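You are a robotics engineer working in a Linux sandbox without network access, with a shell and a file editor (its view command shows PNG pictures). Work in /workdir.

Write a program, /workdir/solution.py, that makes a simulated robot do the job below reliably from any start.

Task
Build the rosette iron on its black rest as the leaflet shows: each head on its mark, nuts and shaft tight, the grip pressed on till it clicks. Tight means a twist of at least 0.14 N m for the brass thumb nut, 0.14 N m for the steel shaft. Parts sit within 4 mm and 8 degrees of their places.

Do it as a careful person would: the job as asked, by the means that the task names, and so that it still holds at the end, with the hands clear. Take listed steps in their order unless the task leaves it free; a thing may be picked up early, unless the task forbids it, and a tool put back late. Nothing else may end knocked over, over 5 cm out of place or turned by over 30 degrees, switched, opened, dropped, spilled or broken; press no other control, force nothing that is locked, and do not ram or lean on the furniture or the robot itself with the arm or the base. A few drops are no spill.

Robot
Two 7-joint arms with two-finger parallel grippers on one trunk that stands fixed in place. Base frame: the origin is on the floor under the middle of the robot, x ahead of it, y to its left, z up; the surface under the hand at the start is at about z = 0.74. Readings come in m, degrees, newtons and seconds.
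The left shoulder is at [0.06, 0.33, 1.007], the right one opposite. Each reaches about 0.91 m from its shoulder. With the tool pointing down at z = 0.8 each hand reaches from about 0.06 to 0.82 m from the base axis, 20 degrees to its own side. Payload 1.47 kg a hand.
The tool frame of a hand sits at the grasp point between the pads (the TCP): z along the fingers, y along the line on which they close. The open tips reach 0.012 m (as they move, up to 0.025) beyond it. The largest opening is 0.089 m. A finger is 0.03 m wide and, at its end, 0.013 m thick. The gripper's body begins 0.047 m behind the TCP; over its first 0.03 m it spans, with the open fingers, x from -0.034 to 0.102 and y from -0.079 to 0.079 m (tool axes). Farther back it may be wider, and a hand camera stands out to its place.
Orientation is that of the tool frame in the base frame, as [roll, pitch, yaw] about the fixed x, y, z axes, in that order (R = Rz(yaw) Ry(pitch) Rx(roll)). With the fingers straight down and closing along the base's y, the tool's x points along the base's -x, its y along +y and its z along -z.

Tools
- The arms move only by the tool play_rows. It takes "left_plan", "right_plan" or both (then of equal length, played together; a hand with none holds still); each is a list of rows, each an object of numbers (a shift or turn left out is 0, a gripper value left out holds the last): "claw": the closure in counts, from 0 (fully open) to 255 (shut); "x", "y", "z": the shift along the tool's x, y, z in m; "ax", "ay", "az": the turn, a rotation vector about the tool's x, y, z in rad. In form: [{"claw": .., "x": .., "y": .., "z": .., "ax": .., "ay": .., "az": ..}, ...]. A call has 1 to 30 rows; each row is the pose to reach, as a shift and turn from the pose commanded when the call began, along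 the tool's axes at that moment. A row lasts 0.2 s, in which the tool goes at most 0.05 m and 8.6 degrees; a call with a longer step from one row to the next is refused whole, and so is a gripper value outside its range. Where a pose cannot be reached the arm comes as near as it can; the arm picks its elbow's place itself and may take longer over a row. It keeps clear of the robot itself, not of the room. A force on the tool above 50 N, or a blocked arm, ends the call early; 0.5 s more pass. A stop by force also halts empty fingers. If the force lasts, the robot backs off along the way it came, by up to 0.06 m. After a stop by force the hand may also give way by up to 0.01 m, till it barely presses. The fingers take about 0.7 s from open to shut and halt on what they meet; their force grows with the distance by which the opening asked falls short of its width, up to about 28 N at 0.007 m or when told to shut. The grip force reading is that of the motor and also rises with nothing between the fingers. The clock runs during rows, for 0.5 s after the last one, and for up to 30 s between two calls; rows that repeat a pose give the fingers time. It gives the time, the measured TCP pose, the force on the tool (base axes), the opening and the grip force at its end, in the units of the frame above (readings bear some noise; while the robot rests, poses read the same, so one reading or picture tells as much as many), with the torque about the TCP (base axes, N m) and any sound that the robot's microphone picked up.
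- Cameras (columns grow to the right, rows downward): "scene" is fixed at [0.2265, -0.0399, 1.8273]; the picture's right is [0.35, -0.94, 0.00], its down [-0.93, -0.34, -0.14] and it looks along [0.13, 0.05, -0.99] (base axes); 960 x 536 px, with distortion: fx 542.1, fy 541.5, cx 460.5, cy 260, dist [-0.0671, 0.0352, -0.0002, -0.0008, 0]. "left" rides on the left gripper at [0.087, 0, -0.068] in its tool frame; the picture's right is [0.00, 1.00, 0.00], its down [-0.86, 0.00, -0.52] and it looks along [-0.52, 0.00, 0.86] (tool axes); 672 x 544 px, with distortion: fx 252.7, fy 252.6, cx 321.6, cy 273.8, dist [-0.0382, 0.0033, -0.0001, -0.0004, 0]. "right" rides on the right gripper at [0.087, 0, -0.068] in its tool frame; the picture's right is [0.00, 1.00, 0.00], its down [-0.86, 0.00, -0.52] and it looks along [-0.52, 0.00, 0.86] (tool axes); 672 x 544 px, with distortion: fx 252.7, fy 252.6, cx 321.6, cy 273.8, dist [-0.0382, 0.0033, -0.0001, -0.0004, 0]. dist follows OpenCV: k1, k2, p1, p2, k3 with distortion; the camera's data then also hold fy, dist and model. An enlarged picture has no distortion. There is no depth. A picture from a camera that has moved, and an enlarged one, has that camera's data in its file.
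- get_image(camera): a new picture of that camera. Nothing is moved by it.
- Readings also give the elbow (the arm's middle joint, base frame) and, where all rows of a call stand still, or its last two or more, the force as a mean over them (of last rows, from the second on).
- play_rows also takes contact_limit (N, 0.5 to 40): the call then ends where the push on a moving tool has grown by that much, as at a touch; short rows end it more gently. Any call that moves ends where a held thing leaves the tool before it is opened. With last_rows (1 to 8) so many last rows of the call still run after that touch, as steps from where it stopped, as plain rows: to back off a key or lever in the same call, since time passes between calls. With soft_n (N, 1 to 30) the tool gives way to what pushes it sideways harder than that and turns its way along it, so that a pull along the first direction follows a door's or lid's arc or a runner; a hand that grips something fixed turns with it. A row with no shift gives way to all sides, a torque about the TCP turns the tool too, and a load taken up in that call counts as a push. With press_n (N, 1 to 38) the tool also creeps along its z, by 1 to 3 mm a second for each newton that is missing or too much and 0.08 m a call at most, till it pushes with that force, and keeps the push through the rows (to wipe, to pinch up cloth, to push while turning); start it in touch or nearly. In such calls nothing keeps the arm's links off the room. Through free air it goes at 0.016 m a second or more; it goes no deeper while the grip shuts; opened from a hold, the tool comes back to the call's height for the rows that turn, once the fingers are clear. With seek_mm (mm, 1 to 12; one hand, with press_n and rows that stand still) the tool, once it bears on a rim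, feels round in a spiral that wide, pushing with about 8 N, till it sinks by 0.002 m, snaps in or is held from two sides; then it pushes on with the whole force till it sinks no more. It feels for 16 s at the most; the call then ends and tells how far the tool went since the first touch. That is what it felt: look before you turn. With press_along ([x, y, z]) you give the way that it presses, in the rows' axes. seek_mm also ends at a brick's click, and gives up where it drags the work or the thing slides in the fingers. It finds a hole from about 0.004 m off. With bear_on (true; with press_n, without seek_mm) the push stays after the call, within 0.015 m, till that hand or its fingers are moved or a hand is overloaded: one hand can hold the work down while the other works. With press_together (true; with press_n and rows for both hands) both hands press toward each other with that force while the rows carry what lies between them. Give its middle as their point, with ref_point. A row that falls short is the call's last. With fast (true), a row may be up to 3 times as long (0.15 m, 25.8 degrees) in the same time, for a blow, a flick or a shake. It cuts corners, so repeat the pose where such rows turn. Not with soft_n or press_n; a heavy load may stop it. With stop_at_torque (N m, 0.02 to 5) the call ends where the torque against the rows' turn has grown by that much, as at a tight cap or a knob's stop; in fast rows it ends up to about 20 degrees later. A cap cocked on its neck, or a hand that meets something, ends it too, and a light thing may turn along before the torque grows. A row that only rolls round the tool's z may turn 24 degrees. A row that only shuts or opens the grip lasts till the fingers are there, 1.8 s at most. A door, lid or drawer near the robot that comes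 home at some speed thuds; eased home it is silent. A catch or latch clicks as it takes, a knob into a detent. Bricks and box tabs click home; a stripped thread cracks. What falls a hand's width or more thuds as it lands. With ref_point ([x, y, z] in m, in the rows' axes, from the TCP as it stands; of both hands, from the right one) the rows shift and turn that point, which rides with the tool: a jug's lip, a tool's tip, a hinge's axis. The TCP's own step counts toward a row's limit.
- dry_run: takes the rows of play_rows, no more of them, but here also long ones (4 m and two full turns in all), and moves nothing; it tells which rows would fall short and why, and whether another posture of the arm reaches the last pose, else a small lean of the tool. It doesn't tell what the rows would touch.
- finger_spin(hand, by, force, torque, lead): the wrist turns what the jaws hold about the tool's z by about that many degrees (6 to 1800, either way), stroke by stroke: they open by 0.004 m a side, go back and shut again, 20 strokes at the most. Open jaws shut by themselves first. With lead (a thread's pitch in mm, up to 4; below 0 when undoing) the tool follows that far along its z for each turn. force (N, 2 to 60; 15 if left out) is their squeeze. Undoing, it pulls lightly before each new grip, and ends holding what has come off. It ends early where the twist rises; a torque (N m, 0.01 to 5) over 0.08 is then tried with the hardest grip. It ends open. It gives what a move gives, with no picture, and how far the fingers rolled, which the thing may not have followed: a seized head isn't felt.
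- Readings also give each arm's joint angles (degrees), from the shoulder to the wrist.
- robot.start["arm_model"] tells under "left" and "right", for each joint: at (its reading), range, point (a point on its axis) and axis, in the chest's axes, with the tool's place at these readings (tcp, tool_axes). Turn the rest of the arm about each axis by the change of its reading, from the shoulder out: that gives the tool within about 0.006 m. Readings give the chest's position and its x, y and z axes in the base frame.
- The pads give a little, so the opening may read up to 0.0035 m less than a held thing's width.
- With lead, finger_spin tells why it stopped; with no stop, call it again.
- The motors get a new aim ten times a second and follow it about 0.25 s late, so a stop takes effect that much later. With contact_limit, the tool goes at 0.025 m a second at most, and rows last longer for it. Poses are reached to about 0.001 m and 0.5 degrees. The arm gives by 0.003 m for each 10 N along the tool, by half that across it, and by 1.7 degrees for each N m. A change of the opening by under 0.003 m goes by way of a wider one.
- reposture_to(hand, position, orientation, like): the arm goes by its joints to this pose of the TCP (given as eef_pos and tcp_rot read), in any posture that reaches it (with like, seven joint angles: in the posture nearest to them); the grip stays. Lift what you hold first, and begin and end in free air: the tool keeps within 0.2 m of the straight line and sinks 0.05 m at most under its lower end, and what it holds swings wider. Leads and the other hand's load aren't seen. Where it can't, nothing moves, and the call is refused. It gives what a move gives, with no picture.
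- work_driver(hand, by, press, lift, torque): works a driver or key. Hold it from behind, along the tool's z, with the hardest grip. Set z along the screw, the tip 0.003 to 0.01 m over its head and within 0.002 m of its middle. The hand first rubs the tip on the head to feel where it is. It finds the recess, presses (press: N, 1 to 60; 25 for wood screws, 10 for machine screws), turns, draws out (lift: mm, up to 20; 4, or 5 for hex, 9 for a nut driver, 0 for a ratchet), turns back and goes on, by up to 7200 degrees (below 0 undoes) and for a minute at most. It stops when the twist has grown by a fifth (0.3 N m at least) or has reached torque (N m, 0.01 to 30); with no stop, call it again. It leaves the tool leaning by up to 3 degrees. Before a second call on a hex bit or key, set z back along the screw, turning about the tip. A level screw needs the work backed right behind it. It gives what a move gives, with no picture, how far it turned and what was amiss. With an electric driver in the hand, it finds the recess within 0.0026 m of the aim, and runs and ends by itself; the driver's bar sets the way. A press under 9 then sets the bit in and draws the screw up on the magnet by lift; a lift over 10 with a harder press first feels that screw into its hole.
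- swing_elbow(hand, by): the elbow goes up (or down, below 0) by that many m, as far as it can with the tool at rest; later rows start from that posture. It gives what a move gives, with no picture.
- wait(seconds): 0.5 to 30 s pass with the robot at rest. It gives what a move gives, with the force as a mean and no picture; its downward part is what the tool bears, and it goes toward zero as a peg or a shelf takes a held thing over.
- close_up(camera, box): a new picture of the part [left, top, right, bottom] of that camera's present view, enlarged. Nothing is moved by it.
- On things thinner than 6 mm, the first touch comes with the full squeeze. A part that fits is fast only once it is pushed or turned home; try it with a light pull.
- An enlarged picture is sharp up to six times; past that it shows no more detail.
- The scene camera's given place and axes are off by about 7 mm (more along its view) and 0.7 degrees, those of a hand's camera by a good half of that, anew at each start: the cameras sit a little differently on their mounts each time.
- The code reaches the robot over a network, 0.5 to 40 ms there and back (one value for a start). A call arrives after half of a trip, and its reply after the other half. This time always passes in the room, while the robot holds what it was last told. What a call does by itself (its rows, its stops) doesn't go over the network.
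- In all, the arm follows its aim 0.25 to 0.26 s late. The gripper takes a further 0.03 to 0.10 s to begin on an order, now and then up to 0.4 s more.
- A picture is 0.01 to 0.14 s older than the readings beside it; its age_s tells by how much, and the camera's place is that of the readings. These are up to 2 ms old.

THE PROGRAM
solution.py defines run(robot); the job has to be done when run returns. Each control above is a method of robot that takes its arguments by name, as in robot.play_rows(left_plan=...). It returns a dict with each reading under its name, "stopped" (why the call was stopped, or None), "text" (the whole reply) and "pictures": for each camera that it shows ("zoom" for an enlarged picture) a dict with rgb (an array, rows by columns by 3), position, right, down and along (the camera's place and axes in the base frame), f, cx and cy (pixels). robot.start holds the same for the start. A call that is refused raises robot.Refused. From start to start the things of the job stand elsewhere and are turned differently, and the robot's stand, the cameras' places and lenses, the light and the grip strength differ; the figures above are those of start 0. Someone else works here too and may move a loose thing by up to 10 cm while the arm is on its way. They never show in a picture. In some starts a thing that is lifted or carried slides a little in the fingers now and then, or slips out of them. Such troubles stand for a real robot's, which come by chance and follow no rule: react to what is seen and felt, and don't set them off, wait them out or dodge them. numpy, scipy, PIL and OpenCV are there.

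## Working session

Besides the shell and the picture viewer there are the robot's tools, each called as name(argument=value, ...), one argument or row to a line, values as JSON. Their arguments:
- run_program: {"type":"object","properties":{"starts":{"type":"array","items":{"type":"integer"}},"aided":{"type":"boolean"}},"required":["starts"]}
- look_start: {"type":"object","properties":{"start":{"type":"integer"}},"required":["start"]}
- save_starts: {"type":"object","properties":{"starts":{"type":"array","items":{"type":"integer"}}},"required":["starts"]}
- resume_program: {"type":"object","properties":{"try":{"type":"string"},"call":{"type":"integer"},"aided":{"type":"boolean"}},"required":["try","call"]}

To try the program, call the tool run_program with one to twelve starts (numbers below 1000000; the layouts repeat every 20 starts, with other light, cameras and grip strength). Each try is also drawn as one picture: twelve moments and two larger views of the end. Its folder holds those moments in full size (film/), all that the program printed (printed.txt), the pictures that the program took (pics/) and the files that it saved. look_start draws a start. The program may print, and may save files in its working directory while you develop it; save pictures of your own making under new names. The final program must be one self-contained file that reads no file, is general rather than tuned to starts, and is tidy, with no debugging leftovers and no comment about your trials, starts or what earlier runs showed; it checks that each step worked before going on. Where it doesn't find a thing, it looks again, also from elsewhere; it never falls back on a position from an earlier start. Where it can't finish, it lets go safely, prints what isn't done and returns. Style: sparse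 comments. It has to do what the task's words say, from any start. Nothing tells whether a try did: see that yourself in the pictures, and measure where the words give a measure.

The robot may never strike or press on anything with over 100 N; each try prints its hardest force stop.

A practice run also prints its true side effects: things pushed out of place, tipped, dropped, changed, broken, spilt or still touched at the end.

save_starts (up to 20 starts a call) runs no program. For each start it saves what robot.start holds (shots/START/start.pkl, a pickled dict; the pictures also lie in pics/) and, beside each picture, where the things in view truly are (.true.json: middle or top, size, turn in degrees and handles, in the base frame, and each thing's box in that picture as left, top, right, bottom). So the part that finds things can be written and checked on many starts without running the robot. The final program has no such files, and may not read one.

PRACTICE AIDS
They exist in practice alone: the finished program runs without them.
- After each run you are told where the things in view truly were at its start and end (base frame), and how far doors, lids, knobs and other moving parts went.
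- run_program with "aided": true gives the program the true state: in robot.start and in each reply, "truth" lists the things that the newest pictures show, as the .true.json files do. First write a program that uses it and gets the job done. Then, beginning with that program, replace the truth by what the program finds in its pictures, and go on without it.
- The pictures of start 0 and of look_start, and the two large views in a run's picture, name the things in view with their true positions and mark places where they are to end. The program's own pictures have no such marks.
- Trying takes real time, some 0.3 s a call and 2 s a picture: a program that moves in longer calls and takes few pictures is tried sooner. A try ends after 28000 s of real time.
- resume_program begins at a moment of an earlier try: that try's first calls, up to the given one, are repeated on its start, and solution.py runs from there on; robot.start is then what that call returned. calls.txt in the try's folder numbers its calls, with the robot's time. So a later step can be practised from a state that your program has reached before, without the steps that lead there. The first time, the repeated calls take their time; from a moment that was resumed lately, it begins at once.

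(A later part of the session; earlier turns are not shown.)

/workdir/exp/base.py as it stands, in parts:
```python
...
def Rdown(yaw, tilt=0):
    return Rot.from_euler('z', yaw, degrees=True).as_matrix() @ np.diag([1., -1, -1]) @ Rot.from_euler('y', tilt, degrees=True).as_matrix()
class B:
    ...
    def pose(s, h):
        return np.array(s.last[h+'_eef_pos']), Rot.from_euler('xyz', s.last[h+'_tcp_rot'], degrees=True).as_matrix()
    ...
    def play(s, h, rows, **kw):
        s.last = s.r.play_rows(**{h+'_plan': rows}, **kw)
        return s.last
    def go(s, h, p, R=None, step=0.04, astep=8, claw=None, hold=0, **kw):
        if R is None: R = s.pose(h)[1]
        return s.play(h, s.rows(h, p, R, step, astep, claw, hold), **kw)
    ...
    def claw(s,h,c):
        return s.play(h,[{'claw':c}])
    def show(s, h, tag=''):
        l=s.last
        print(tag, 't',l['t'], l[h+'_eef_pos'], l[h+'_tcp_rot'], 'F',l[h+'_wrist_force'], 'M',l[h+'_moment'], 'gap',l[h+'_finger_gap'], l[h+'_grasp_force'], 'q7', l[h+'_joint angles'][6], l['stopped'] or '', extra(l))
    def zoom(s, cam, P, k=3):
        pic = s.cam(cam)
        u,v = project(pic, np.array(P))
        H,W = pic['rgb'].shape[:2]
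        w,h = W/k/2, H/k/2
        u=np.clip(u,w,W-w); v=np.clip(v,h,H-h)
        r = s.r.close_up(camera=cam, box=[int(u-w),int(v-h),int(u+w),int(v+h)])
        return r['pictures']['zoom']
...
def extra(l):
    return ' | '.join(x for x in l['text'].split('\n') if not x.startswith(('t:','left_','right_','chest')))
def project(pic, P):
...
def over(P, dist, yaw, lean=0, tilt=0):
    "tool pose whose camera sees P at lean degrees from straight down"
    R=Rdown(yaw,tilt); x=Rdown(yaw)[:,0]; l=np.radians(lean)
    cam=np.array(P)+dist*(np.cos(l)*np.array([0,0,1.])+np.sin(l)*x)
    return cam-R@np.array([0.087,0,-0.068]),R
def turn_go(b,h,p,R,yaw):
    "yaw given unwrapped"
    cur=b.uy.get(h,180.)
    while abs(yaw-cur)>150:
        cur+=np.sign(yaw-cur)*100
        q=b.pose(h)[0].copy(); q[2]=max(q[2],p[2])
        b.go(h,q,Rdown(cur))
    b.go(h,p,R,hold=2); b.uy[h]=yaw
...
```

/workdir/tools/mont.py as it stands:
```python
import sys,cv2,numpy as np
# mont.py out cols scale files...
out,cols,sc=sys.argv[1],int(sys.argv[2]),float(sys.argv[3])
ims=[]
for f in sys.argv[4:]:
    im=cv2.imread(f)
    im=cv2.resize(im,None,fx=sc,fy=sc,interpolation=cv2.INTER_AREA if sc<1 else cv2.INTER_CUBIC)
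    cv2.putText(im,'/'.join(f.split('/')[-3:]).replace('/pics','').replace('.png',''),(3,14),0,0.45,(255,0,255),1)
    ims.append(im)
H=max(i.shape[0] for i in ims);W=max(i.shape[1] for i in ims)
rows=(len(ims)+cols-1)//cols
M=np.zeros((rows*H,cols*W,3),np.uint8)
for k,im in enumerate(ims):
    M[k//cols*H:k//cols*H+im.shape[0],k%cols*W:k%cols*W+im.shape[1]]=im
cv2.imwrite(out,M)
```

View /workdir/v/a.png

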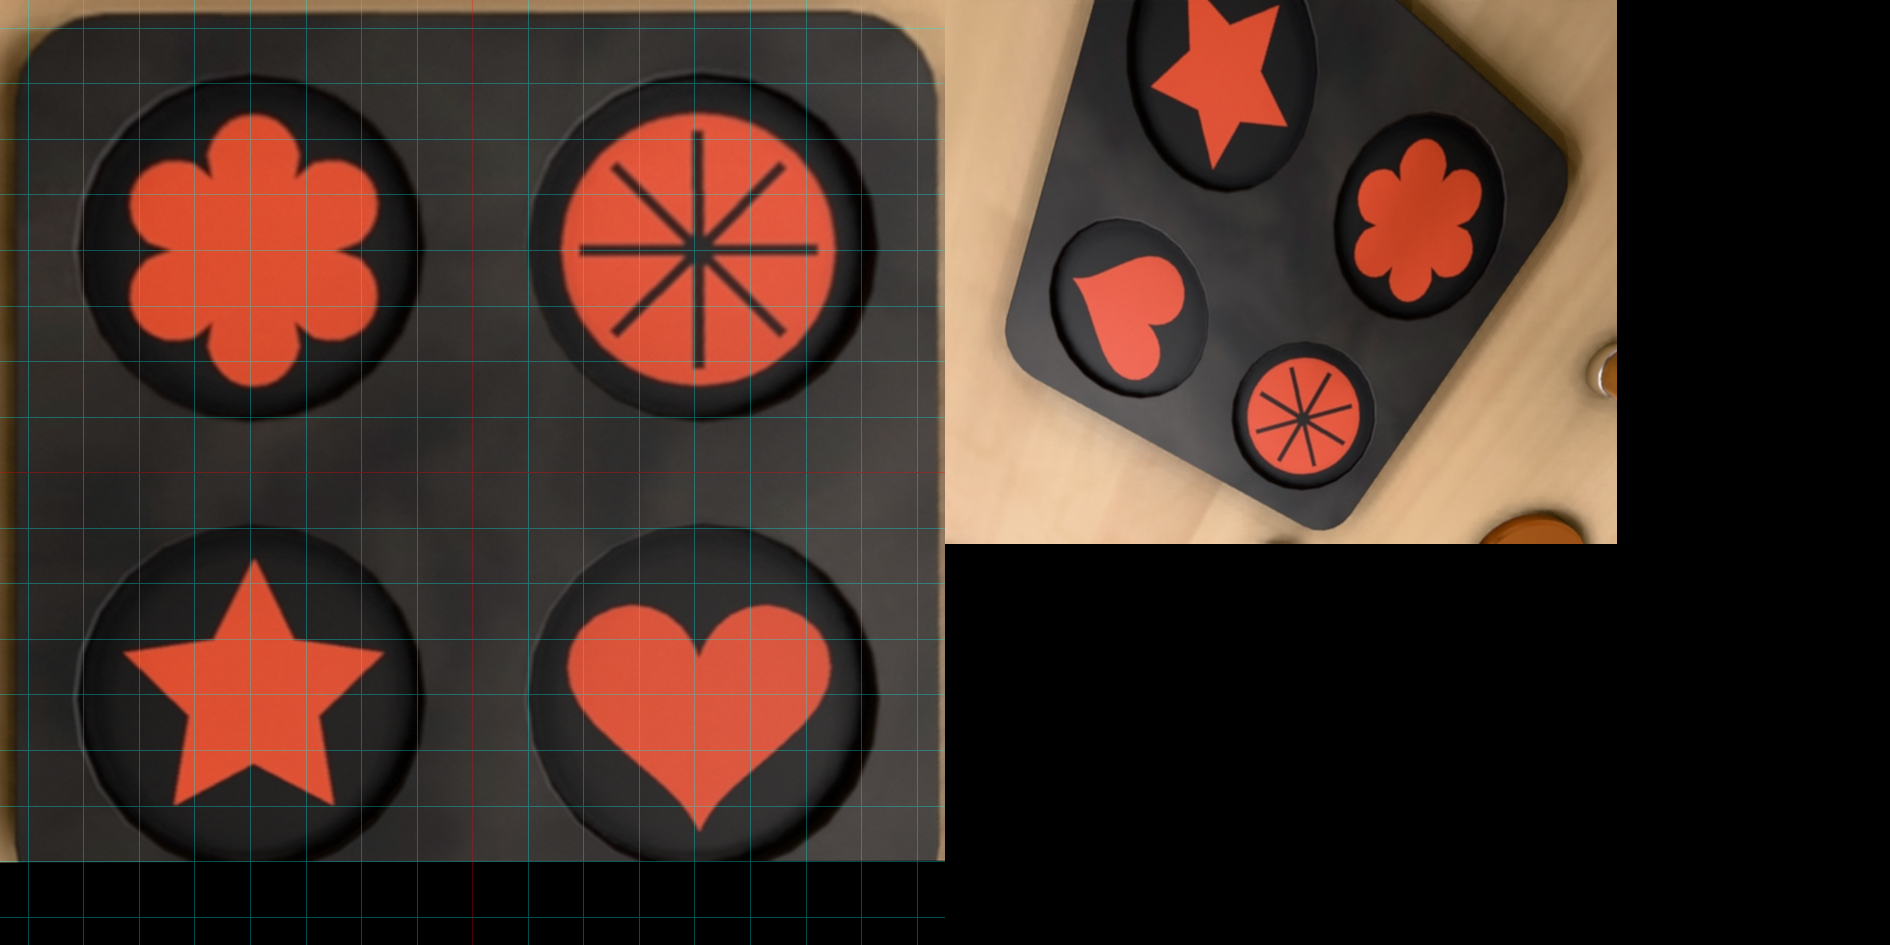

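View /workdir/v/b.png

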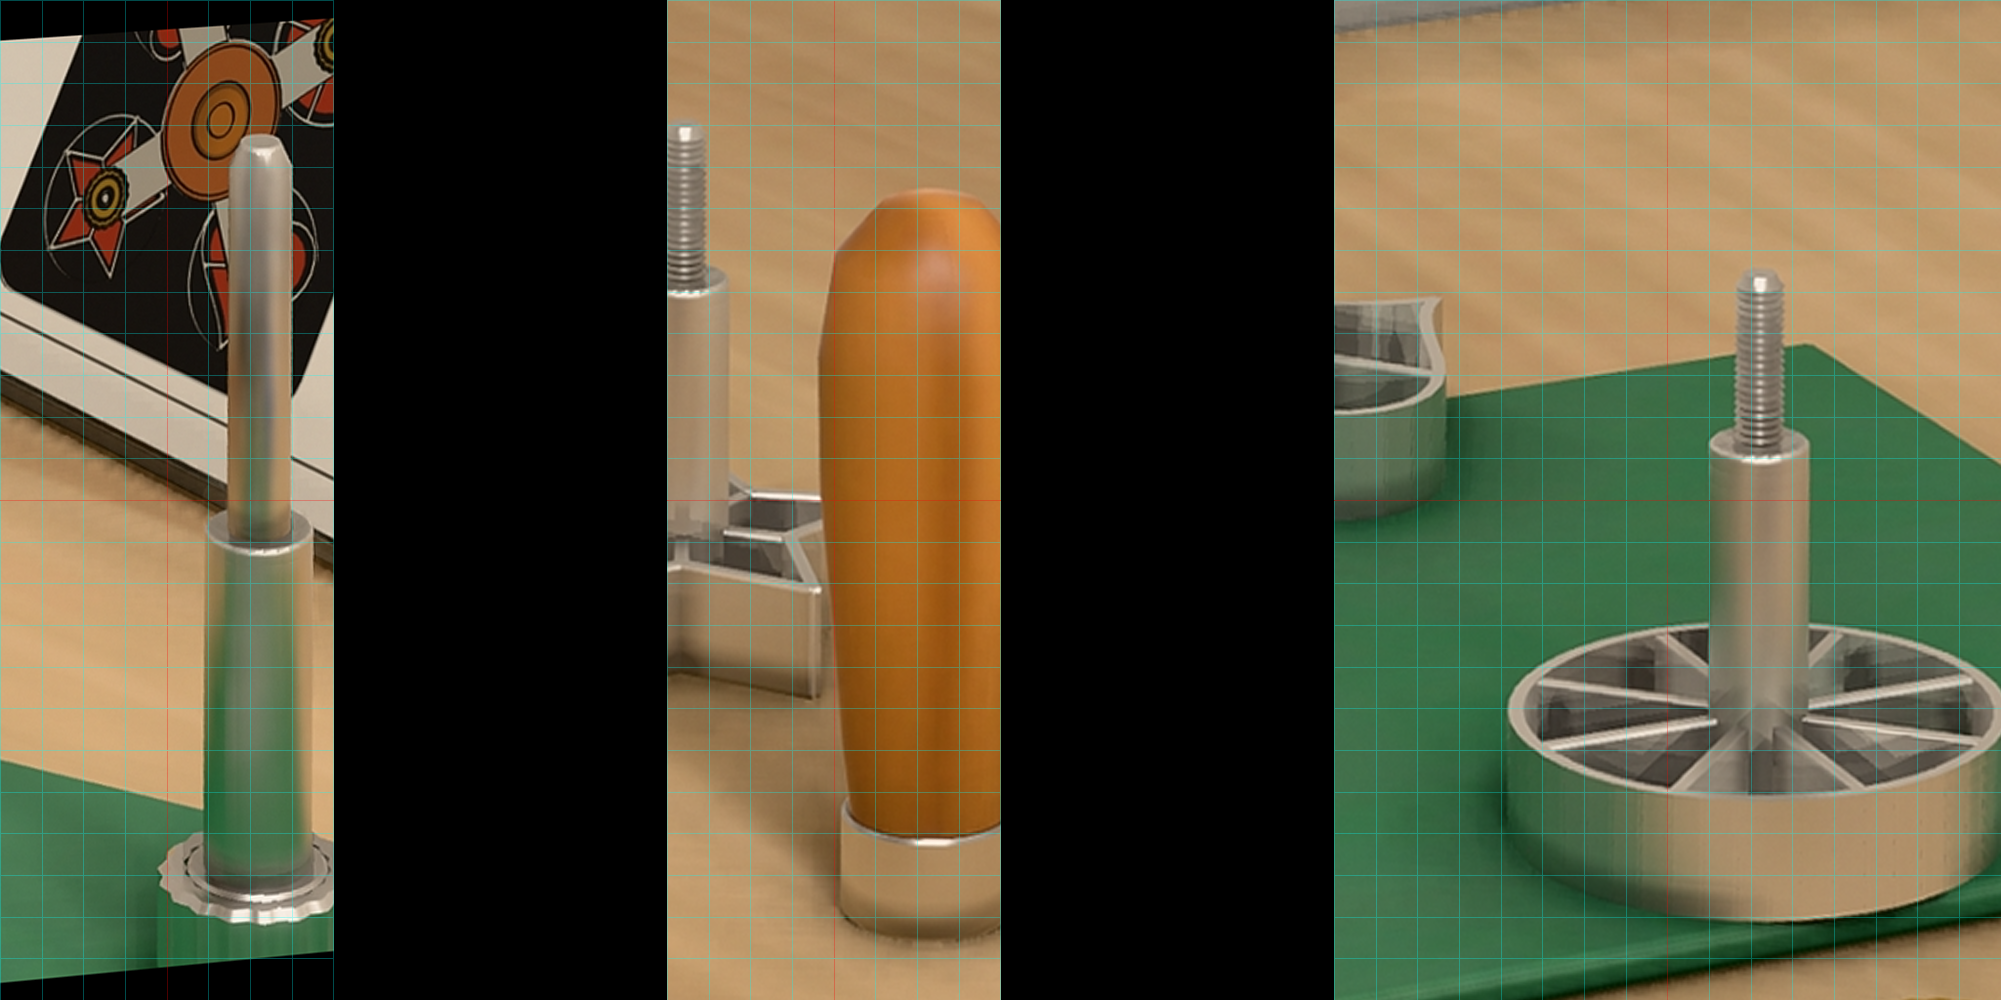

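View /workdir/v/c.png

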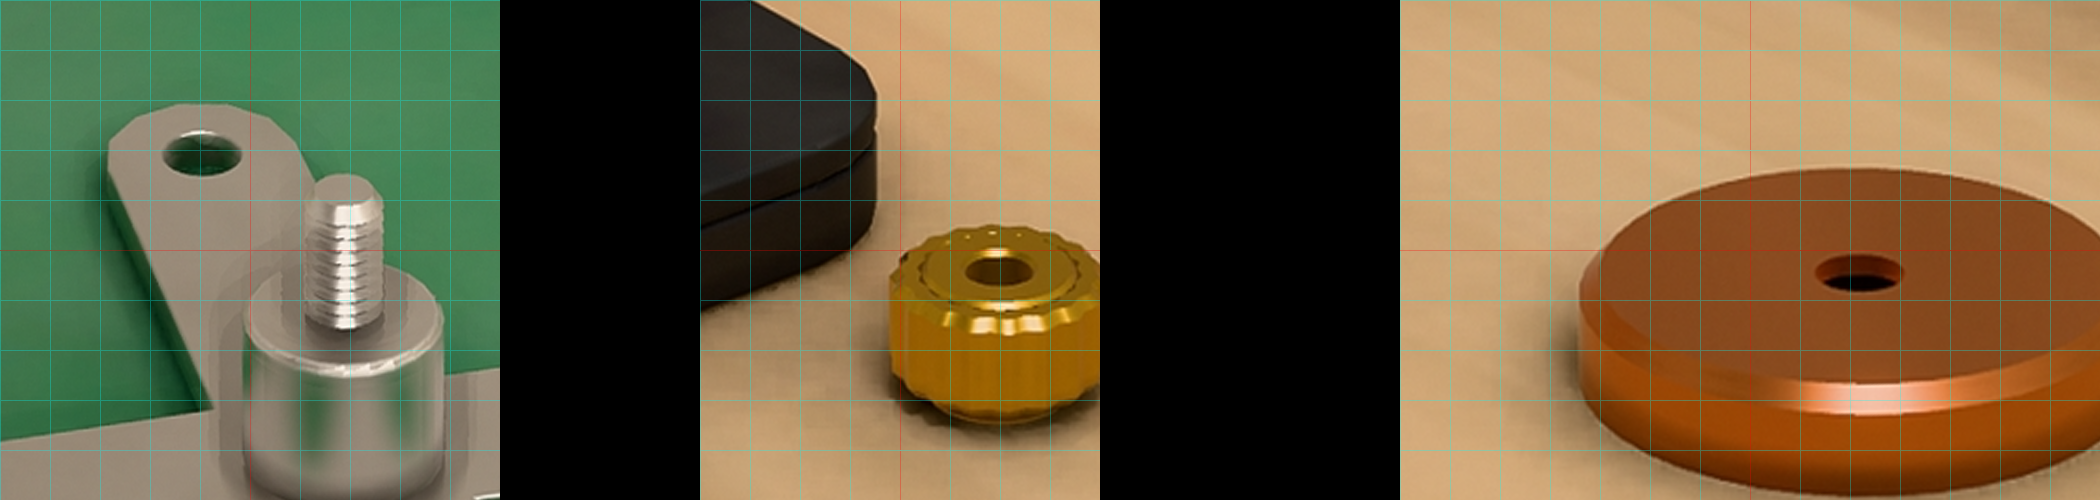

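```bash
cd /workdir; sed -i "s/if not x.startswith(('t:','left_','right_','chest'))/if not x.startswith(('t:','left_','right_','chest','left joints','right joints','stops so'))/" exp/base.py; cat >> exp/base.py <<'EOF'
def settle(b,h,p,R,n=3,tol=0.0003):
    for i in range(n):
        q,Q=b.pose(h)
        if np.linalg.norm(q-p)<tol and np.degrees(Rot.from_matrix(Q.T@R).magnitude())<0.2: break
        b.go(h,p,R); b.show(h,'  settle')
def pickyaw(y,period,centre):
    return y+period*round((centre-y)/period)
def snap(b,P,k=5):
    b.zoom('scene',P,k)
def cl(gap): return int(np.clip(round((0.0888-gap)/0.0888*255),0,255))
EOF
cat > exp/e3.py <<'EOF'
def run(robot):
    b=B(robot); b.uy={}
    rest=np.array([0.45,-0.01,0.748])
    b.go('right',[0.35,-0.5,1.06],Rdown(180))
    h='left'
    heads={'wheel':([0.472,0.196,0.745],-47,45,(.04,-.04)),'heart':([0.48,0.347,0.745],112,360,(-.04,-.04)),'flower':([0.626,0.229,0.74],-113,60,(.04,.04)),'star':([0.624,0.121,0.74],179,72,(-.04,.04))}
    for n,(P,yaw,per,off) in heads.items():
        P=np.array(P); turn=pickyaw(-90-yaw,per,0)
        y0=220 if turn>=-20 else 200-turn
        turn_go(b,h,np.r_[P[:2],0.92],Rdown(y0),y0); b.claw(h,cl(0.04))
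        g=P+[0,0,0.020+0.0245]
        b.go(h,g,Rdown(y0),step=0.03); b.show(h,n); settle(b,h,g,Rdown(y0))
        b.claw(h,255); b.show(h,'grip')
        b.go(h,np.r_[P[:2],0.9],Rdown(y0)); b.show(h,'lift')
        b.zoom(h,b.pose(h)[0]+[0,0,-0.02],2.5)
        T=rest+np.r_[off,0.0445]; y1=y0+turn
        turn_go(b,h,np.r_[T[:2],0.9],Rdown(y1),y1)
        b.go(h,T+[0,0,0.008],Rdown(y1),step=0.03); b.show(h,'above'); settle(b,h,T+[0,0,0.008],Rdown(y1))
        b.go(h,T+[0,0,-0.003],Rdown(y1),step=0.002,contact_limit=4); b.show(h,'down')
        snap(b,T-[0,0,0.02])
        b.claw(h,cl(0.03)); b.show(h,'open')
        b.go(h,np.r_[T[:2],0.92],Rdown(y1),step=0.03)
    turn_go(b,h,[0.35,0.5,1.06],Rdown(200),200)
    h='right'
    p,R=over(rest,0.24,170); turn_go(b,h,p,R,170); b.zoom(h,rest,2)
EOF
cat exp/base.py exp/e3.py > solution.py
```

```text
(no output)
```

run_program(
  starts=[2],
)

```text
start 2: the program ran to its end; ended at 98 s after 78 calls; force stops 0; side effects: none; picture: runs/005_start2/film.png
truly, at the start (base frame, m): star head middle [0.624, 0.121, 0.773], turned 179.0 degrees; heart head middle [0.48, 0.347, 0.778], turned 112.0 degrees; wheel head middle [0.472, 0.196, 0.778], turned -47.0 degrees; flower head middle [0.626, 0.229, 0.773], turned -113.0 degrees; steel cross middle [0.483, -0.293, 0.763], turned -77.0 degrees; copper splash guard middle [0.63, -0.056, 0.745], turned 54.0 degrees; brass thumb nut middle [0.454, 0.116, 0.746], turned -141.0 degrees; brass thumb nut middle [0.527, -0.4, 0.754], turned -41.0 degrees; brass thumb nut middle [0.515, -0.122, 0.746], turned 115.0 degrees; brass thumb nut middle [0.636, -0.358, 0.754], turned -40.0 degrees; steel shaft middle [0.587, -0.256, 0.799], turned -77.0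 degrees; wooden grip middle [0.595, 0.034, 0.782], turned -45.0 degrees; green silicone mat middle [0.461, 0.263, 0.742], turned -90.0 degrees; green drying board middle [0.492, -0.291, 0.759], turned -77.0 degrees; black iron rest middle [0.45, -0.01, 0.746], turned -90.0 degrees; yellow mould pin middle [0.546, -0.505, 0.78], turned -90.0 degrees
truly, at the end (base frame, m): star head middle [0.412, 0.029, 0.782], turned -162.0 degrees; heart head middle [0.408, -0.05, 0.784], turned -88.0 degrees; wheel head middle [0.49, -0.051, 0.782], turned -44.0 degrees; flower head middle [0.491, 0.03, 0.782], turned -93.0 degrees; steel cross middle [0.483, -0.293, 0.763], turned -77.0 degrees; copper splash guard middle [0.63, -0.056, 0.745], turned 54.0 degrees; brass thumb nut middle [0.454, 0.116, 0.746], turned -141.0 degrees; brass thumb nut middle [0.527, -0.4, 0.754], turned -41.0 degrees; brass thumb nut middle [0.515, -0.122, 0.746], turned 115.0 degrees; brass thumb nut middle [0.636, -0.358, 0.754], turned -40.0 degrees; steel shaft middle [0.587, -0.256, 0.799], turned -77.0 degrees; wooden grip middle [0.595, 0.034, 0.782], turned -45.0 degrees; black iron rest middle [0.45, -0.01, 0.746], turned -90.0 degrees; iron leaflet middle [0.815, -0.049, 0.873], turned -100.0 degrees; green drying board middle [0.492, -0.291, 0.759], turned -77.0 degrees; green silicone mat middle [0.461, 0.263, 0.742], turned -90.0 degrees
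0.3, -0.5, 0.3] M [0.0, 0.02, 0.01] gap 0.0121 27.9 q7 -78.6  
down t 67.5 [0.4906, 0.03, 0.7941] [-179.9, 0.2, -116.9] F [0.5, -0.3, -1.3] M [0.01, -0.01, -0.01] gap 0.0121 28.7 q7 -77.4 stopped in row 6 (left hand): the force on the tool changed by as much as was asked; the commanded pose now lies on the row's line, as far along as the tool got stopped in row 6 (left hand): the force on the tool changed by as much as was asked; the commanded pose now lies on the row's line, as far along as the tool got
open t 68.7 [0.4906, 0.03, 0.7941] [-179.9, 0.2, -116.9] F [0.2, -0.6, 1.5] M [0.07, -0.02, 0.01] gap 0.0293 0.0 q7 -77.4  
star t 74.8 [0.6241, 0.1202, 0.7837] [179.7, 0.0, -140.1] F [-0.6, 0.2, 0.2] M [0.01, 0.0, 0.0] gap 0.0405 0.0 q7 -114.6  
  settle t 75.6 [0.6227, 0.1215, 0.7844] [179.7, 0.0, -140.1] F [-1.0, 0.2, 0.3] M [0.0, 0.01, 0.02] gap 0.0405 0.1 q7 -114.7  
  settle t 76.3 [0.625, 0.1217, 0.7855] [-179.8, 0.1, -140.0] F [0.7, 0.2, 0.2] M [0.04, 0.0, -0.01] gap 0.0405 0.0 q7 -114.8  
  settle t 77.0 [0.6236, 0.121, 0.7842] [-179.8, 0.1, -140.1] F [0.0, -0.7, -1.0] M [-0.02, 0.04, -0.01] gap 0.0405 0.2 q7 -114.7  
grip t 78.2 [0.6237, 0.121, 0.7843] [-179.8, 0.1, -140.0] F [0.0, 0.1, -0.5] M [-0.02, -0.02, -0.01] gap 0.0117 28.4 q7 -114.7  
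lift t 79.5 [0.6248, 0.1204, 0.902] [-179.8, 0.1, -140.0] F [-0.7, -0.3, 0.1] M [-0.02, -0.05, 0.02] gap 0.0117 28.2 q7 -116.4  
above t 83.1 [0.4111, 0.0303, 0.8014] [-180.0, 0.3, -120.9] F [-0.3, -0.7, -0.2] M [-0.02, -0.03, -0.03] gap 0.0117 28.1 q7 -75.3  
  settle t 83.8 [0.4095, 0.0301, 0.8002] [179.9, -0.2, -120.9] F [0.2, 0.9, -0.5] M [-0.03, 0.01, 0.02] gap 0.0117 27.9 q7 -75.9  
  settle t 84.5 [0.4095, 0.0301, 0.8001] [179.9, -0.2, -120.9] F [0.5, -0.6, -0.6] M [-0.02, -0.02, 0.0] gap 0.0117 28.3 q7 -75.9  
  settle t 85.3 [0.4109, 0.0302, 0.801] [-180.0, 0.3, -121.4] F [-1.0, -0.6, -1.3] M [0.0, 0.0, 0.03] gap 0.0117 27.6 q7 -75.7  
down t 87.0 [0.4102, 0.0295, 0.7931] [180.0, 0.2, -120.9] F [0.1, -0.7, 0.3] M [-0.04, 0.01, 0.04] gap 0.0117 28.4 q7 -74.7 stopped in row 6 (left hand): the force on the tool changed by as much as was asked; the commanded pose now lies on the row's line, as far along as the tool got stopped in row 6 (left hand): the force on the tool changed by as much as was asked; the commanded pose now lies on the row's line, as far along as the tool got
open t 88.0 [0.4106, 0.0302, 0.7933] [180.0, 0.2, -120.9] F [0.2, -0.1, -0.5] M [-0.01, -0.02, 0.01] gap 0.0295 0.0 q7 -74.9
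```

```bash
cd /workdir; cut -c1-250 runs/005_start2/printed.txt | head -45; tail -1 runs/005_start2/calls.txt; python3 tools/mont.py v/a.png 3 0.65 runs/005_start2/pics/*zoom.png
```

```text
wheel t 7.8 [0.4726, 0.1958, 0.7899] [179.9, -0.1, -140.1] F [-0.1, 0.5, 0.4] M [-0.01, 0.03, 0.0] gap 0.0395 0.2 q7 -125.6  
  settle t 8.5 [0.4724, 0.1957, 0.7896] [179.9, -0.1, -140.2] F [0.3, 0.1, -1.1] M [0.0, 0.0, -0.02] gap 0.0395 0.0 q7 -125.6  
  settle t 9.2 [0.4718, 0.1962, 0.7888] [-179.6, 0.0, -139.7] F [0.0, -0.4, -0.6] M [0.0, 0.01, 0.03] gap 0.0395 0.1 q7 -125.5  
  settle t 10.0 [0.4715, 0.1963, 0.7896] [179.9, 0.5, -140.2] F [0.0, 0.0, -0.4] M [0.0, -0.02, 0.0] gap 0.0395 0.2 q7 -124.8  
grip t 11.1 [0.4715, 0.1962, 0.7895] [179.9, 0.4, -140.2] F [-0.2, -0.7, -0.5] M [-0.02, 0.0, 0.01] gap 0.0121 28.2 q7 -124.8  
lift t 12.4 [0.4711, 0.1958, 0.9015] [-179.9, 0.0, -140.1] F [0.0, -0.1, 0.5] M [-0.01, 0.03, -0.04] gap 0.0121 27.8 q7 -121.5  
above t 16.1 [0.4889, -0.0497, 0.7999] [180.0, -0.2, -137.9] F [-0.4, -0.7, 0.0] M [0.02, -0.02, -0.01] gap 0.0121 27.9 q7 -98.3  
  settle t 16.9 [0.4893, -0.0502, 0.8004] [179.8, 0.4, -138.0] F [-0.1, 0.4, 0.0] M [0.0, -0.01, 0.02] gap 0.0121 27.9 q7 -97.8  
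  settle t 17.6 [0.49, -0.0495, 0.8005] [179.9, -0.2, -137.9] F [-0.7, -0.8, -0.3] M [-0.01, 0.0, 0.0] gap 0.0121 27.8 q7 -98.4  
  settle t 18.3 [0.4911, -0.0502, 0.8005] [179.9, -0.2, -137.9] F [-0.2, -0.6, -0.8] M [-0.02, -0.02, 0.0] gap 0.0121 27.6 q7 -98.4  
down t 20.2 [0.4902, -0.0503, 0.7938] [-179.6, 0.0, -137.9] F [0.4, 0.6, -0.4] M [0.02, -0.01, 0.01] gap 0.0121 28.0 q7 -98.3 stopped in row 6 (left hand): the force on the tool changed by as much as was asked; the commanded pose now lies on the row'
open t 21.2 [0.4902, -0.0503, 0.7938] [-179.6, 0.0, -137.9] F [0.6, -1.1, -0.7] M [0.02, -0.01, -0.02] gap 0.0296 0.0 q7 -98.3  
heart t 28.1 [0.4798, 0.3488, 0.7888] [180.0, -0.1, -139.8] F [0.3, -0.1, -0.1] M [0.02, -0.04, 0.05] gap 0.0397 0.0 q7 -148.1  
  settle t 28.9 [0.4799, 0.3458, 0.7905] [-179.9, 0.1, -140.3] F [0.1, -0.3, -0.7] M [-0.01, -0.03, -0.01] gap 0.0397 0.0 q7 -147.9  
  settle t 29.6 [0.4797, 0.3475, 0.7896] [-179.9, 0.0, -139.8] F [0.2, -0.3, 0.2] M [-0.01, -0.01, 0.01] gap 0.0397 0.0 q7 -147.7  
  settle t 30.3 [0.4809, 0.3465, 0.7898] [-179.9, 0.0, -139.8] F [0.0, 0.2, -0.3] M [-0.01, -0.03, -0.02] gap 0.0397 0.0 q7 -147.7  
grip t 31.4 [0.4809, 0.3465, 0.7897] [-179.9, 0.1, -140.3] F [0.0, 0.5, 0.7] M [0.04, -0.04, 0.0] gap 0.0118 27.7 q7 -148.1  
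lift t 32.6 [0.4786, 0.3469, 0.8993] [-180.0, 0.0, -139.8] F [0.0, 0.2, 0.3] M [0.02, 0.01, -0.02] gap 0.0118 28.0 q7 -140.1  
above t 40.5 [0.4105, -0.0494, 0.8007] [-180.0, 0.0, 18.3] F [0.3, 0.2, -0.8] M [0.0, 0.03, 0.0] gap 0.0118 27.8 q7 67.6  
  settle t 41.2 [0.4098, -0.0502, 0.8003] [-180.0, 0.0, 17.8] F [0.7, -0.7, 0.0] M [0.0, -0.01, -0.01] gap 0.0118 28.0 q7 67.3  
  settle t 41.9 [0.4098, -0.0501, 0.8003] [-180.0, 0.0, 17.8] F [0.9, -0.5, -0.2] M [-0.06, 0.0, 0.0] gap 0.0118 27.6 q7 67.3  
  settle t 42.7 [0.4099, -0.0501, 0.8002] [-180.0, 0.0, 18.3] F [0.2, -0.8, -0.4] M [0.0, 0.02, 0.01] gap 0.0118 28.3 q7 67.7  
down t 44.2 [0.4103, -0.0503, 0.7967] [-179.9, 0.0, 18.3] F [-0.7, -0.5, -0.1] M [0.04, 0.0, 0.02] gap 0.0118 28.1 q7 67.8 stopped in row 5 (left hand): the force on the tool changed by as much as was asked; the commanded pose now lies on the row's l
open t 45.2 [0.4104, -0.0503, 0.7967] [-179.9, 0.0, 18.3] F [0.4, 0.6, -0.2] M [0.03, -0.01, -0.01] gap 0.0297 0.1 q7 67.8  
flower t 55.2 [0.6267, 0.2285, 0.784] [179.8, -0.3, -140.1] F [-0.5, 0.1, -0.5] M [-0.02, 0.0, -0.01] gap 0.04 0.1 q7 -127.2  
  settle t 55.9 [0.6265, 0.2283, 0.785] [-179.8, 0.3, -140.2] F [-0.6, 0.5, -0.2] M [-0.02, 0.02, 0.02] gap 0.04 0.1 q7 -127.0  
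  settle t 56.7 [0.6257, 0.2298, 0.7837] [-179.7, -0.2, -139.6] F [0.1, -0.5, 0.1] M [0.01, -0.01, 0.0] gap 0.04 0.1 q7 -127.1  
  settle t 57.4 [0.6261, 0.2293, 0.7847] [179.6, 0.2, -140.1] F [-0.7, 0.2, 0.7] M [0.0, 0.01, -0.01] gap 0.04 0.1 q7 -126.8  
grip t 58.5 [0.6258, 0.229, 0.7851] [179.7, 0.2, -140.2] F [-0.5, 0.3, 0.0] M [-0.03, -0.02, 0.01] gap 0.0121 27.8 q7 -126.8  
lift t 59.8 [0.6259, 0.2295, 0.8996] [-179.9, 0.0, -140.1] F [-0.7, 0.9, -0.1] M [-0.03, -0.02, 0.0] gap 0.0121 27.8 q7 -127.9  
above t 63.6 [0.4912, 0.0294, 0.8013] [-179.8, 0.2, -116.9] F [0.0, 0.4, -0.8] M [0.0, 0.0, 0.01] gap 0.0121 27.8 q7 -77.6  
  settle t 64.3 [0.4897, 0.0303, 0.7997] [-179.9, 0.2, -116.9] F [0.1, 0.5, -0.6] M [-0.01, 0.0, -0.05] gap 0.0121 27.7 q7 -77.5  
  settle t 65.0 [0.4898, 0.0302, 0.8006] [180.0, -0.3, -116.9] F [-0.6, 0.3, 0.1] M [-0.01, -0.02, -0.01] gap 0.0121 28.1 q7 -78.2  
  settle t 65.8 [0.4905, 0.0294, 0.8005] [179.4, -0.2, -117.4] F [-0.3, -0.5, 0.3] M [0.0, 0.02, 0.01] gap 0.0121 27.9 q7 -78.6  
down t 67.5 [0.4906, 0.03, 0.7941] [-179.9, 0.2, -116.9] F [0.5, -0.3, -1.3] M [0.01, -0.01, -0.01] gap 0.0121 28.7 q7 -77.4 stopped in row 6 (left hand): the force on the tool changed by as much as was asked; the commanded pose now lies on the row's
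open t 68.7 [0.4906, 0.03, 0.7941] [-179.9, 0.2, -116.9] F [0.2, -0.6, 1.5] M [0.07, -0.02, 0.01] gap 0.0293 0.0 q7 -77.4  
star t 74.8 [0.6241, 0.1202, 0.7837] [179.7, 0.0, -140.1] F [-0.6, 0.2, 0.2] M [0.01, 0.0, 0.0] gap 0.0405 0.0 q7 -114.6  
  settle t 75.6 [0.6227, 0.1215, 0.7844] [179.7, 0.0, -140.1] F [-1.0, 0.2, 0.3] M [0.0, 0.01, 0.02] gap 0.0405 0.1 q7 -114.7  
  settle t 76.3 [0.625, 0.1217, 0.7855] [-179.8, 0.1, -140.0] F [0.7, 0.2, 0.2] M [0.04, 0.0, -0.01] gap 0.0405 0.0 q7 -114.8  
  settle t 77.0 [0.6236, 0.121, 0.7842] [-179.8, 0.1, -140.1] F [0.0, -0.7, -1.0] M [-0.02, 0.04, -0.01] gap 0.0405 0.2 q7 -114.7  
grip t 78.2 [0.6237, 0.121, 0.7843] [-179.8, 0.1, -140.0] F [0.0, 0.1, -0.5] M [-0.02, -0.02, -0.01] gap 0.0117 28.4 q7 -114.7  
lift t 79.5 [0.6248, 0.1204, 0.902] [-179.8, 0.1, -140.0] F [-0.7, -0.3, 0.1] M [-0.02, -0.05, 0.02] gap 0.0117 28.2 q7 -116.4  
above t 83.1 [0.4111, 0.0303, 0.8014] [-180.0, 0.3, -120.9] F [-0.3, -0.7, -0.2] M [-0.02, -0.03, -0.03] gap 0.0117 28.1 q7 -75.3  
  settle t 83.8 [0.4095, 0.0301, 0.8002] [179.9, -0.2, -120.9] F [0.2, 0.9, -0.5] M [-0.03, 0.01, 0.02] gap 0.0117 27.9 q7 -75.9  
  settle t 84.5 [0.4095, 0.0301, 0.8001] [179.9, -0.2, -120.9] F [0.5, -0.6, -0.6] M [-0.02, -0.02, 0.0] gap 0.0117 28.3 q7 -75.9  
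78 98.0 s close_up
```

View /workdir/v/a.png

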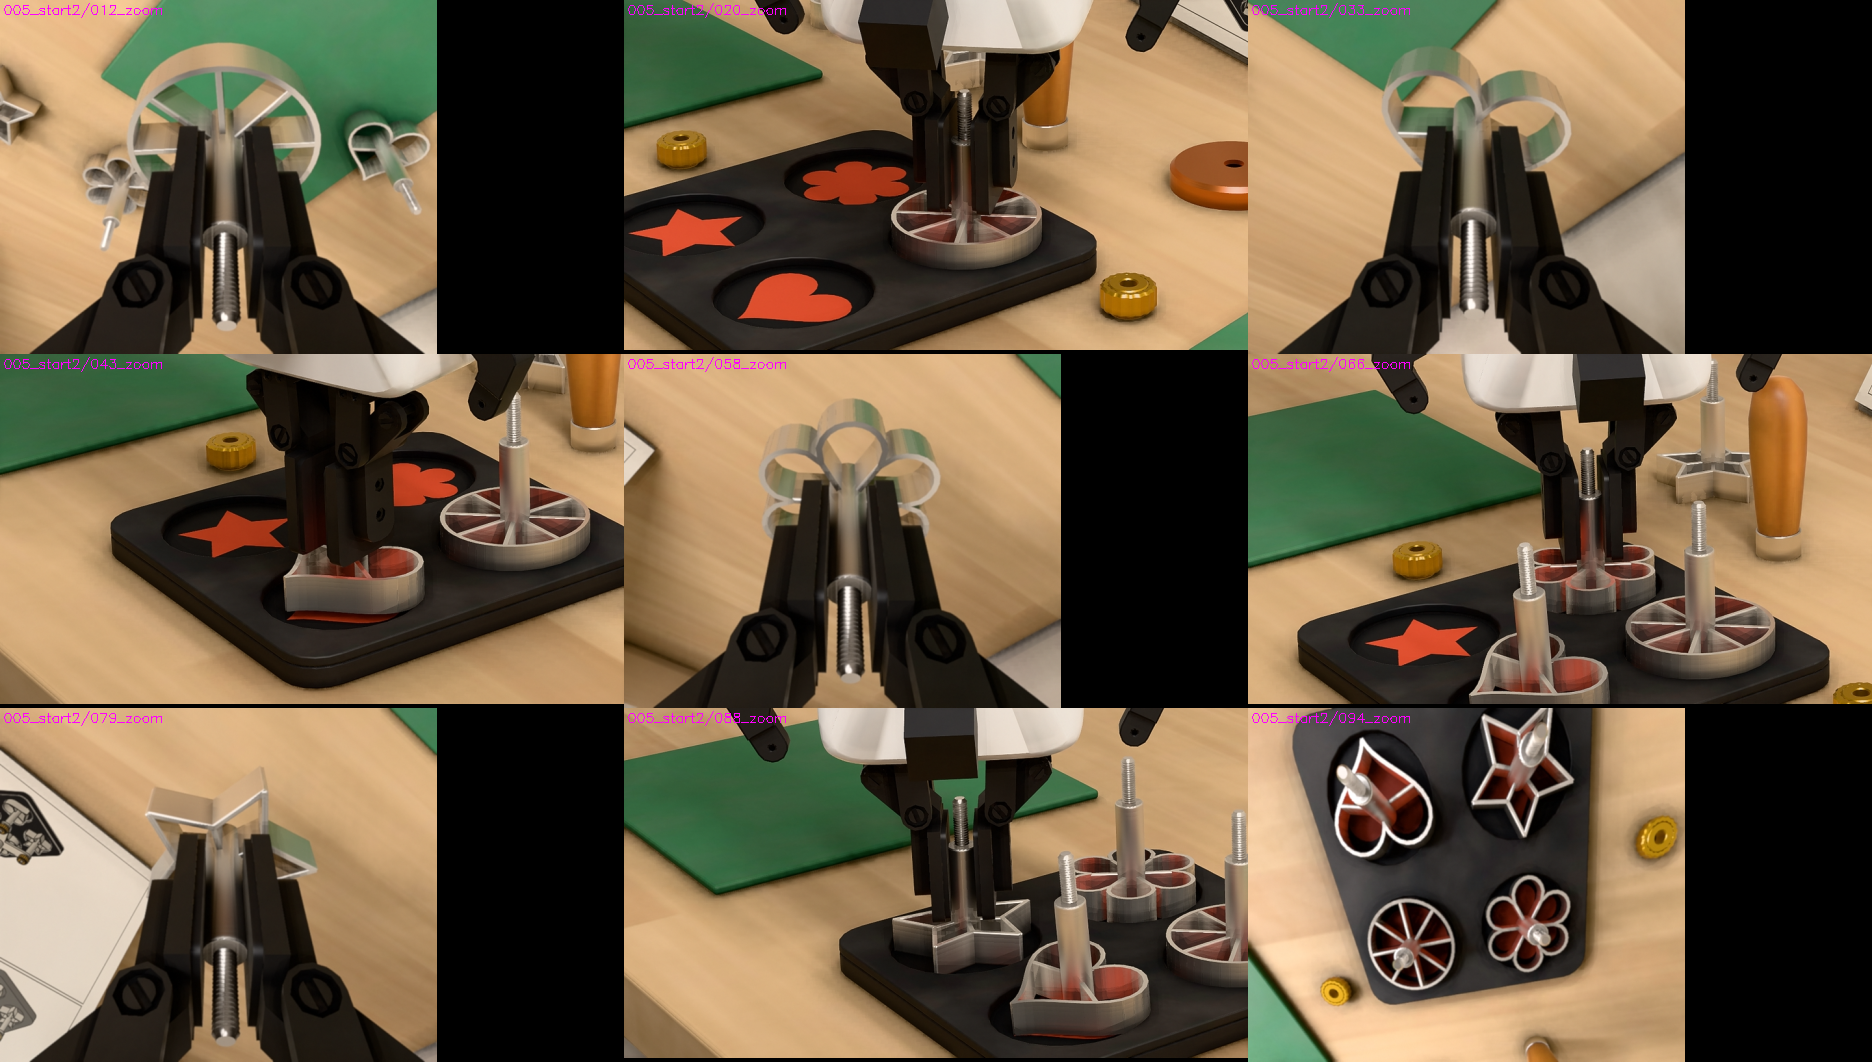

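```bash
cd /workdir; cat > exp/e4.py <<'EOF'
def run(robot):
    b=B(robot); b.uy={}; h='left'
    C=list(b.pose(h))
    def cmd(p,R,tag='',n=None,hold=0,**kw):
        p0,R0=C; d=R0.T@(np.array(p)-p0); w=Rot.from_matrix(R0.T@R).as_rotvec()
        n=n or int(max(1,np.ceil(np.linalg.norm(d)/0.04),np.ceil(np.degrees(np.linalg.norm(w))/8)))
        rows=[dict(zip(['x','y','z','ax','ay','az'],map(float,np.r_[d,w]*i/n))) for i in list(range(1,n+1))+[n]*hold]
        b.play(h,rows,**kw); C[:]=[np.array(p,float),R]; out(tag)
    def out(tag):
        p,R=b.pose(h); print('%-12s'%tag,b.last['t'],np.round((p-C[0])*1e3,1),np.round(np.degrees(Rot.from_matrix(R@C[1].T).as_rotvec()),1),b.last[h+'_joint angles'])
    P=np.array([0.45,0.05,0.95]); R=Rdown(230)
    cmd(P,R,'go')
    for i in range(3): b.last=robot.wait(seconds=1); out('wait')
    for i in range(2): cmd(P,R,'null')
    for k,ax in enumerate('xy'):
        for s in (1,1,1,1,1,-1,-1,-1,-1,-1):
            P[k]+=s*0.0003; cmd(P,R,f'{ax}{s*0.3}')
    for i in range(5): P[2]-=0.003; cmd(P,R,'z-3')
    for k,ax in enumerate('xy'):
        for s in (1,1,-1,-1):
            P[k]+=s*0.0005; P[2]-=0.003; cmd(P,R,f'{ax}{s*0.5} z-3')
    for i in range(3):
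        cmd(P+[0,0,0.02],R,'up'); cmd(P,R,'down')
    for i in range(2):
        cmd(P+[0,0,0.02],R,'up'); cmd(P,R,'down slow',n=10)
    for i in range(2):
        cmd(P+[0.01,0.01,0.02],R,'updiag'); cmd(P,R,'down')
    for i in range(2):
        cmd(P+[-0.01,-0.01,0.02],R,'updiag2'); cmd(P,R,'down')
    b.claw(h,100); out('claw'); b.claw(h,200); out('claw')
EOF
cat exp/base.py exp/e4.py > solution.py
```

```text
(no output)
```

run_program(
  starts=[2],
)

```text
start 2: the program ran to its end; ended at 52 s after 59 calls; force stops 0; side effects: none; picture: runs/006_start2/film.png
truly, at the start (base frame, m): star head middle [0.624, 0.121, 0.773], turned 179.0 degrees; heart head middle [0.48, 0.347, 0.778], turned 112.0 degrees; wheel head middle [0.472, 0.196, 0.778], turned -47.0 degrees; flower head middle [0.626, 0.229, 0.773], turned -113.0 degrees; steel cross middle [0.483, -0.293, 0.763], turned -77.0 degrees; copper splash guard middle [0.63, -0.056, 0.745], turned 54.0 degrees; brass thumb nut middle [0.454, 0.116, 0.746], turned -141.0 degrees; brass thumb nut middle [0.527, -0.4, 0.754], turned -41.0 degrees; brass thumb nut middle [0.515, -0.122, 0.746], turned 115.0 degrees; brass thumb nut middle [0.636, -0.358, 0.754], turned -40.0 degrees; steel shaft middle [0.587, -0.256, 0.799], turned -77.0 degrees; wooden grip middle [0.595, 0.034, 0.782], turned -45.0 degrees; green silicone mat middle [0.461, 0.263, 0.742], turned -90.0 degrees; green drying board middle [0.492, -0.291, 0.759], turned -77.0 degrees; black iron rest middle [0.45, -0.01, 0.746], turned -90.0 degrees; yellow mould pin middle [0.546, -0.505, 0.78], turned -90.0 degrees
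truly, at the end (base frame, m): star head middle [0.624, 0.121, 0.773], turned 179.0 degrees; heart head middle [0.48, 0.347, 0.778], turned 112.0 degrees; wheel head middle [0.472, 0.196, 0.778], turned -47.0 degrees; flower head middle [0.626, 0.229, 0.773], turned -113.0 degrees; steel cross middle [0.483, -0.293, 0.763], turned -77.0 degrees; copper splash guard middle [0.63, -0.056, 0.745], turned 54.0 degrees; brass thumb nut middle [0.454, 0.116, 0.746], turned -141.0 degrees; brass thumb nut middle [0.527, -0.4, 0.754], turned -41.0 degrees; brass thumb nut middle [0.515, -0.122, 0.746], turned 115.0 degrees; brass thumb nut middle [0.636, -0.358, 0.754], turned -40.0 degrees; steel shaft middle [0.587, -0.256, 0.799], turned -77.0 degrees; wooden grip middle [0.595, 0.034, 0.782], turned -45.0 degrees; black iron rest middle [0.45, -0.01, 0.746], turned -90.0 degrees; green silicone mat middle [0.461, 0.263, 0.742], turned -90.0 degrees; green drying board middle [0.492, -0.291, 0.759], turned -77.0 degrees; iron leaflet middle [0.815, -0.049, 0.873], turned -100.0 degrees
-94.7]
x0.5 z-3     28.1 [-0.1 -0.3  0.7] [0. 0. 0.] [39.3, 4.3, -3.8, 118.2, 0.4, 57.5, -94.7]
x-0.5 z-3    28.8 [ 0.5 -0.2  0.3] [0. 0. 0.] [39.3, 4.6, -3.8, 118.5, 0.4, 56.9, -94.7]
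x-0.5 z-3    29.6 [ 0.3  0.4 -0.1] [0. 0. 0.] [39.3, 4.6, -3.7, 119.0, 0.4, 56.3, -94.7]
y0.5 z-3     30.3 [ 0.   0.1 -0.2] [0. 0. 0.] [39.2, 4.8, -3.7, 119.4, 0.4, 55.8, -94.7]
y0.5 z-3     31.1 [0.4 0.1 0.5] [-0.  -0.  -0.1] [39.2, 5.0, -3.7, 119.5, 0.4, 55.5, -94.8]
y-0.5 z-3    31.8 [0.2 0.  0. ] [-0.  -0.  -0.1] [39.2, 5.2, -3.7, 119.8, 0.4, 54.9, -94.8]
y-0.5 z-3    32.5 [ 0.4  0.3 -0.1] [-0. -0.  0.] [39.2, 5.5, -3.6, 120.0, 0.4, 54.5, -94.8]
up           33.4 [ 0.2 -0.9  0.3] [-0.1 -0.1  0. ] [39.1, 4.1, -3.4, 118.2, 0.3, 57.6, -94.5]
down         34.1 [-0.3 -0.1  0.3] [-0. -0.  0.] [38.9, 5.4, -3.3, 120.0, 0.4, 54.5, -94.7]
up           34.9 [-0.3  0.2  0.5] [-0.1 -0.1  0. ] [38.8, 4.0, -3.2, 118.3, 0.3, 57.6, -94.6]
down         35.6 [ 0.2 -0.4  0.3] [-0. -0.  0.] [38.6, 5.6, -3.0, 119.9, 0.4, 54.6, -94.6]
up           36.4 [ 0.8  0.5 -0.2] [-0.1 -0.1  0. ] [38.4, 4.1, -2.9, 118.2, 0.3, 57.6, -94.7]
down         37.1 [0.3 0.2 0. ] [-0. -0.  0.] [38.3, 5.5, -2.7, 120.0, 0.3, 54.5, -94.7]
up           37.8 [-0.1  0.6  0.2] [-0.1 -0.1  0. ] [38.2, 4.0, -2.6, 118.4, 0.2, 57.5, -94.6]
down slow    40.4 [-0.2 -0.2 -0.1] [-0. -0.  0.] [38.1, 5.5, -2.4, 120.0, 0.3, 54.4, -94.5]
up           41.1 [ 0.3 -0.3 -0.2] [-0.1 -0.1  0. ] [37.9, 4.1, -2.3, 118.3, 0.2, 57.5, -94.5]
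down slow    43.6 [ 0.1  0.5 -0.7] [-0. -0.  0.] [37.7, 5.5, -2.2, 120.1, 0.3, 54.4, -94.6]
updiag       44.4 [ 0.3 -0.  -0.6] [-0.1 -0.1 -0.1] [36.7, 4.6, -2.8, 117.8, 0.3, 57.6, -96.3]
down         45.1 [-0.5 -0.1 -0.4] [-0. -0.  0.] [37.5, 5.4, -1.8, 120.2, 0.2, 54.4, -94.4]
updiag       45.9 [-0.6 -0.  -0.7] [-0.1 -0.1 -0.1] [36.5, 4.5, -2.5, 117.9, 0.3, 57.5, -96.2]
down         46.6 [-0.3 -0.1 -0.1] [0. 0. 0.] [37.3, 5.5, -1.6, 120.1, 0.2, 54.5, -94.4]
updiag2      47.3 [-1.4  0.  -1.2] [-0.1 -0.1 -0.1] [38.1, 3.6, -0.6, 119.0, 0.0, 57.3, -92.6]
down         48.0 [-0.4 -0.6 -1. ] [-0.  -0.  -0.1] [37.0, 5.6, -1.3, 120.1, 0.2, 54.3, -94.5]
updiag2      48.8 [-0.2  0.9 -0.7] [-0.1 -0.1  0. ] [37.7, 3.6, -0.5, 119.0, 0.0, 57.3, -92.7]
down         49.5 [-1.  -0.4  0. ] [-0.  -0.  -0.1] [36.8, 5.4, -1.0, 120.1, 0.2, 54.5, -94.4]
claw         50.6 [-0.9 -0.2 -0.4] [0. 0. 0.] [36.7, 5.5, -1.0, 120.1, 0.2, 54.5, -94.4]
claw         51.8 [-0.9 -0.2 -0.4] [0. 0. 0.] [36.7, 5.5, -1.0, 120.1, 0.2, 54.5, -94.4]
```

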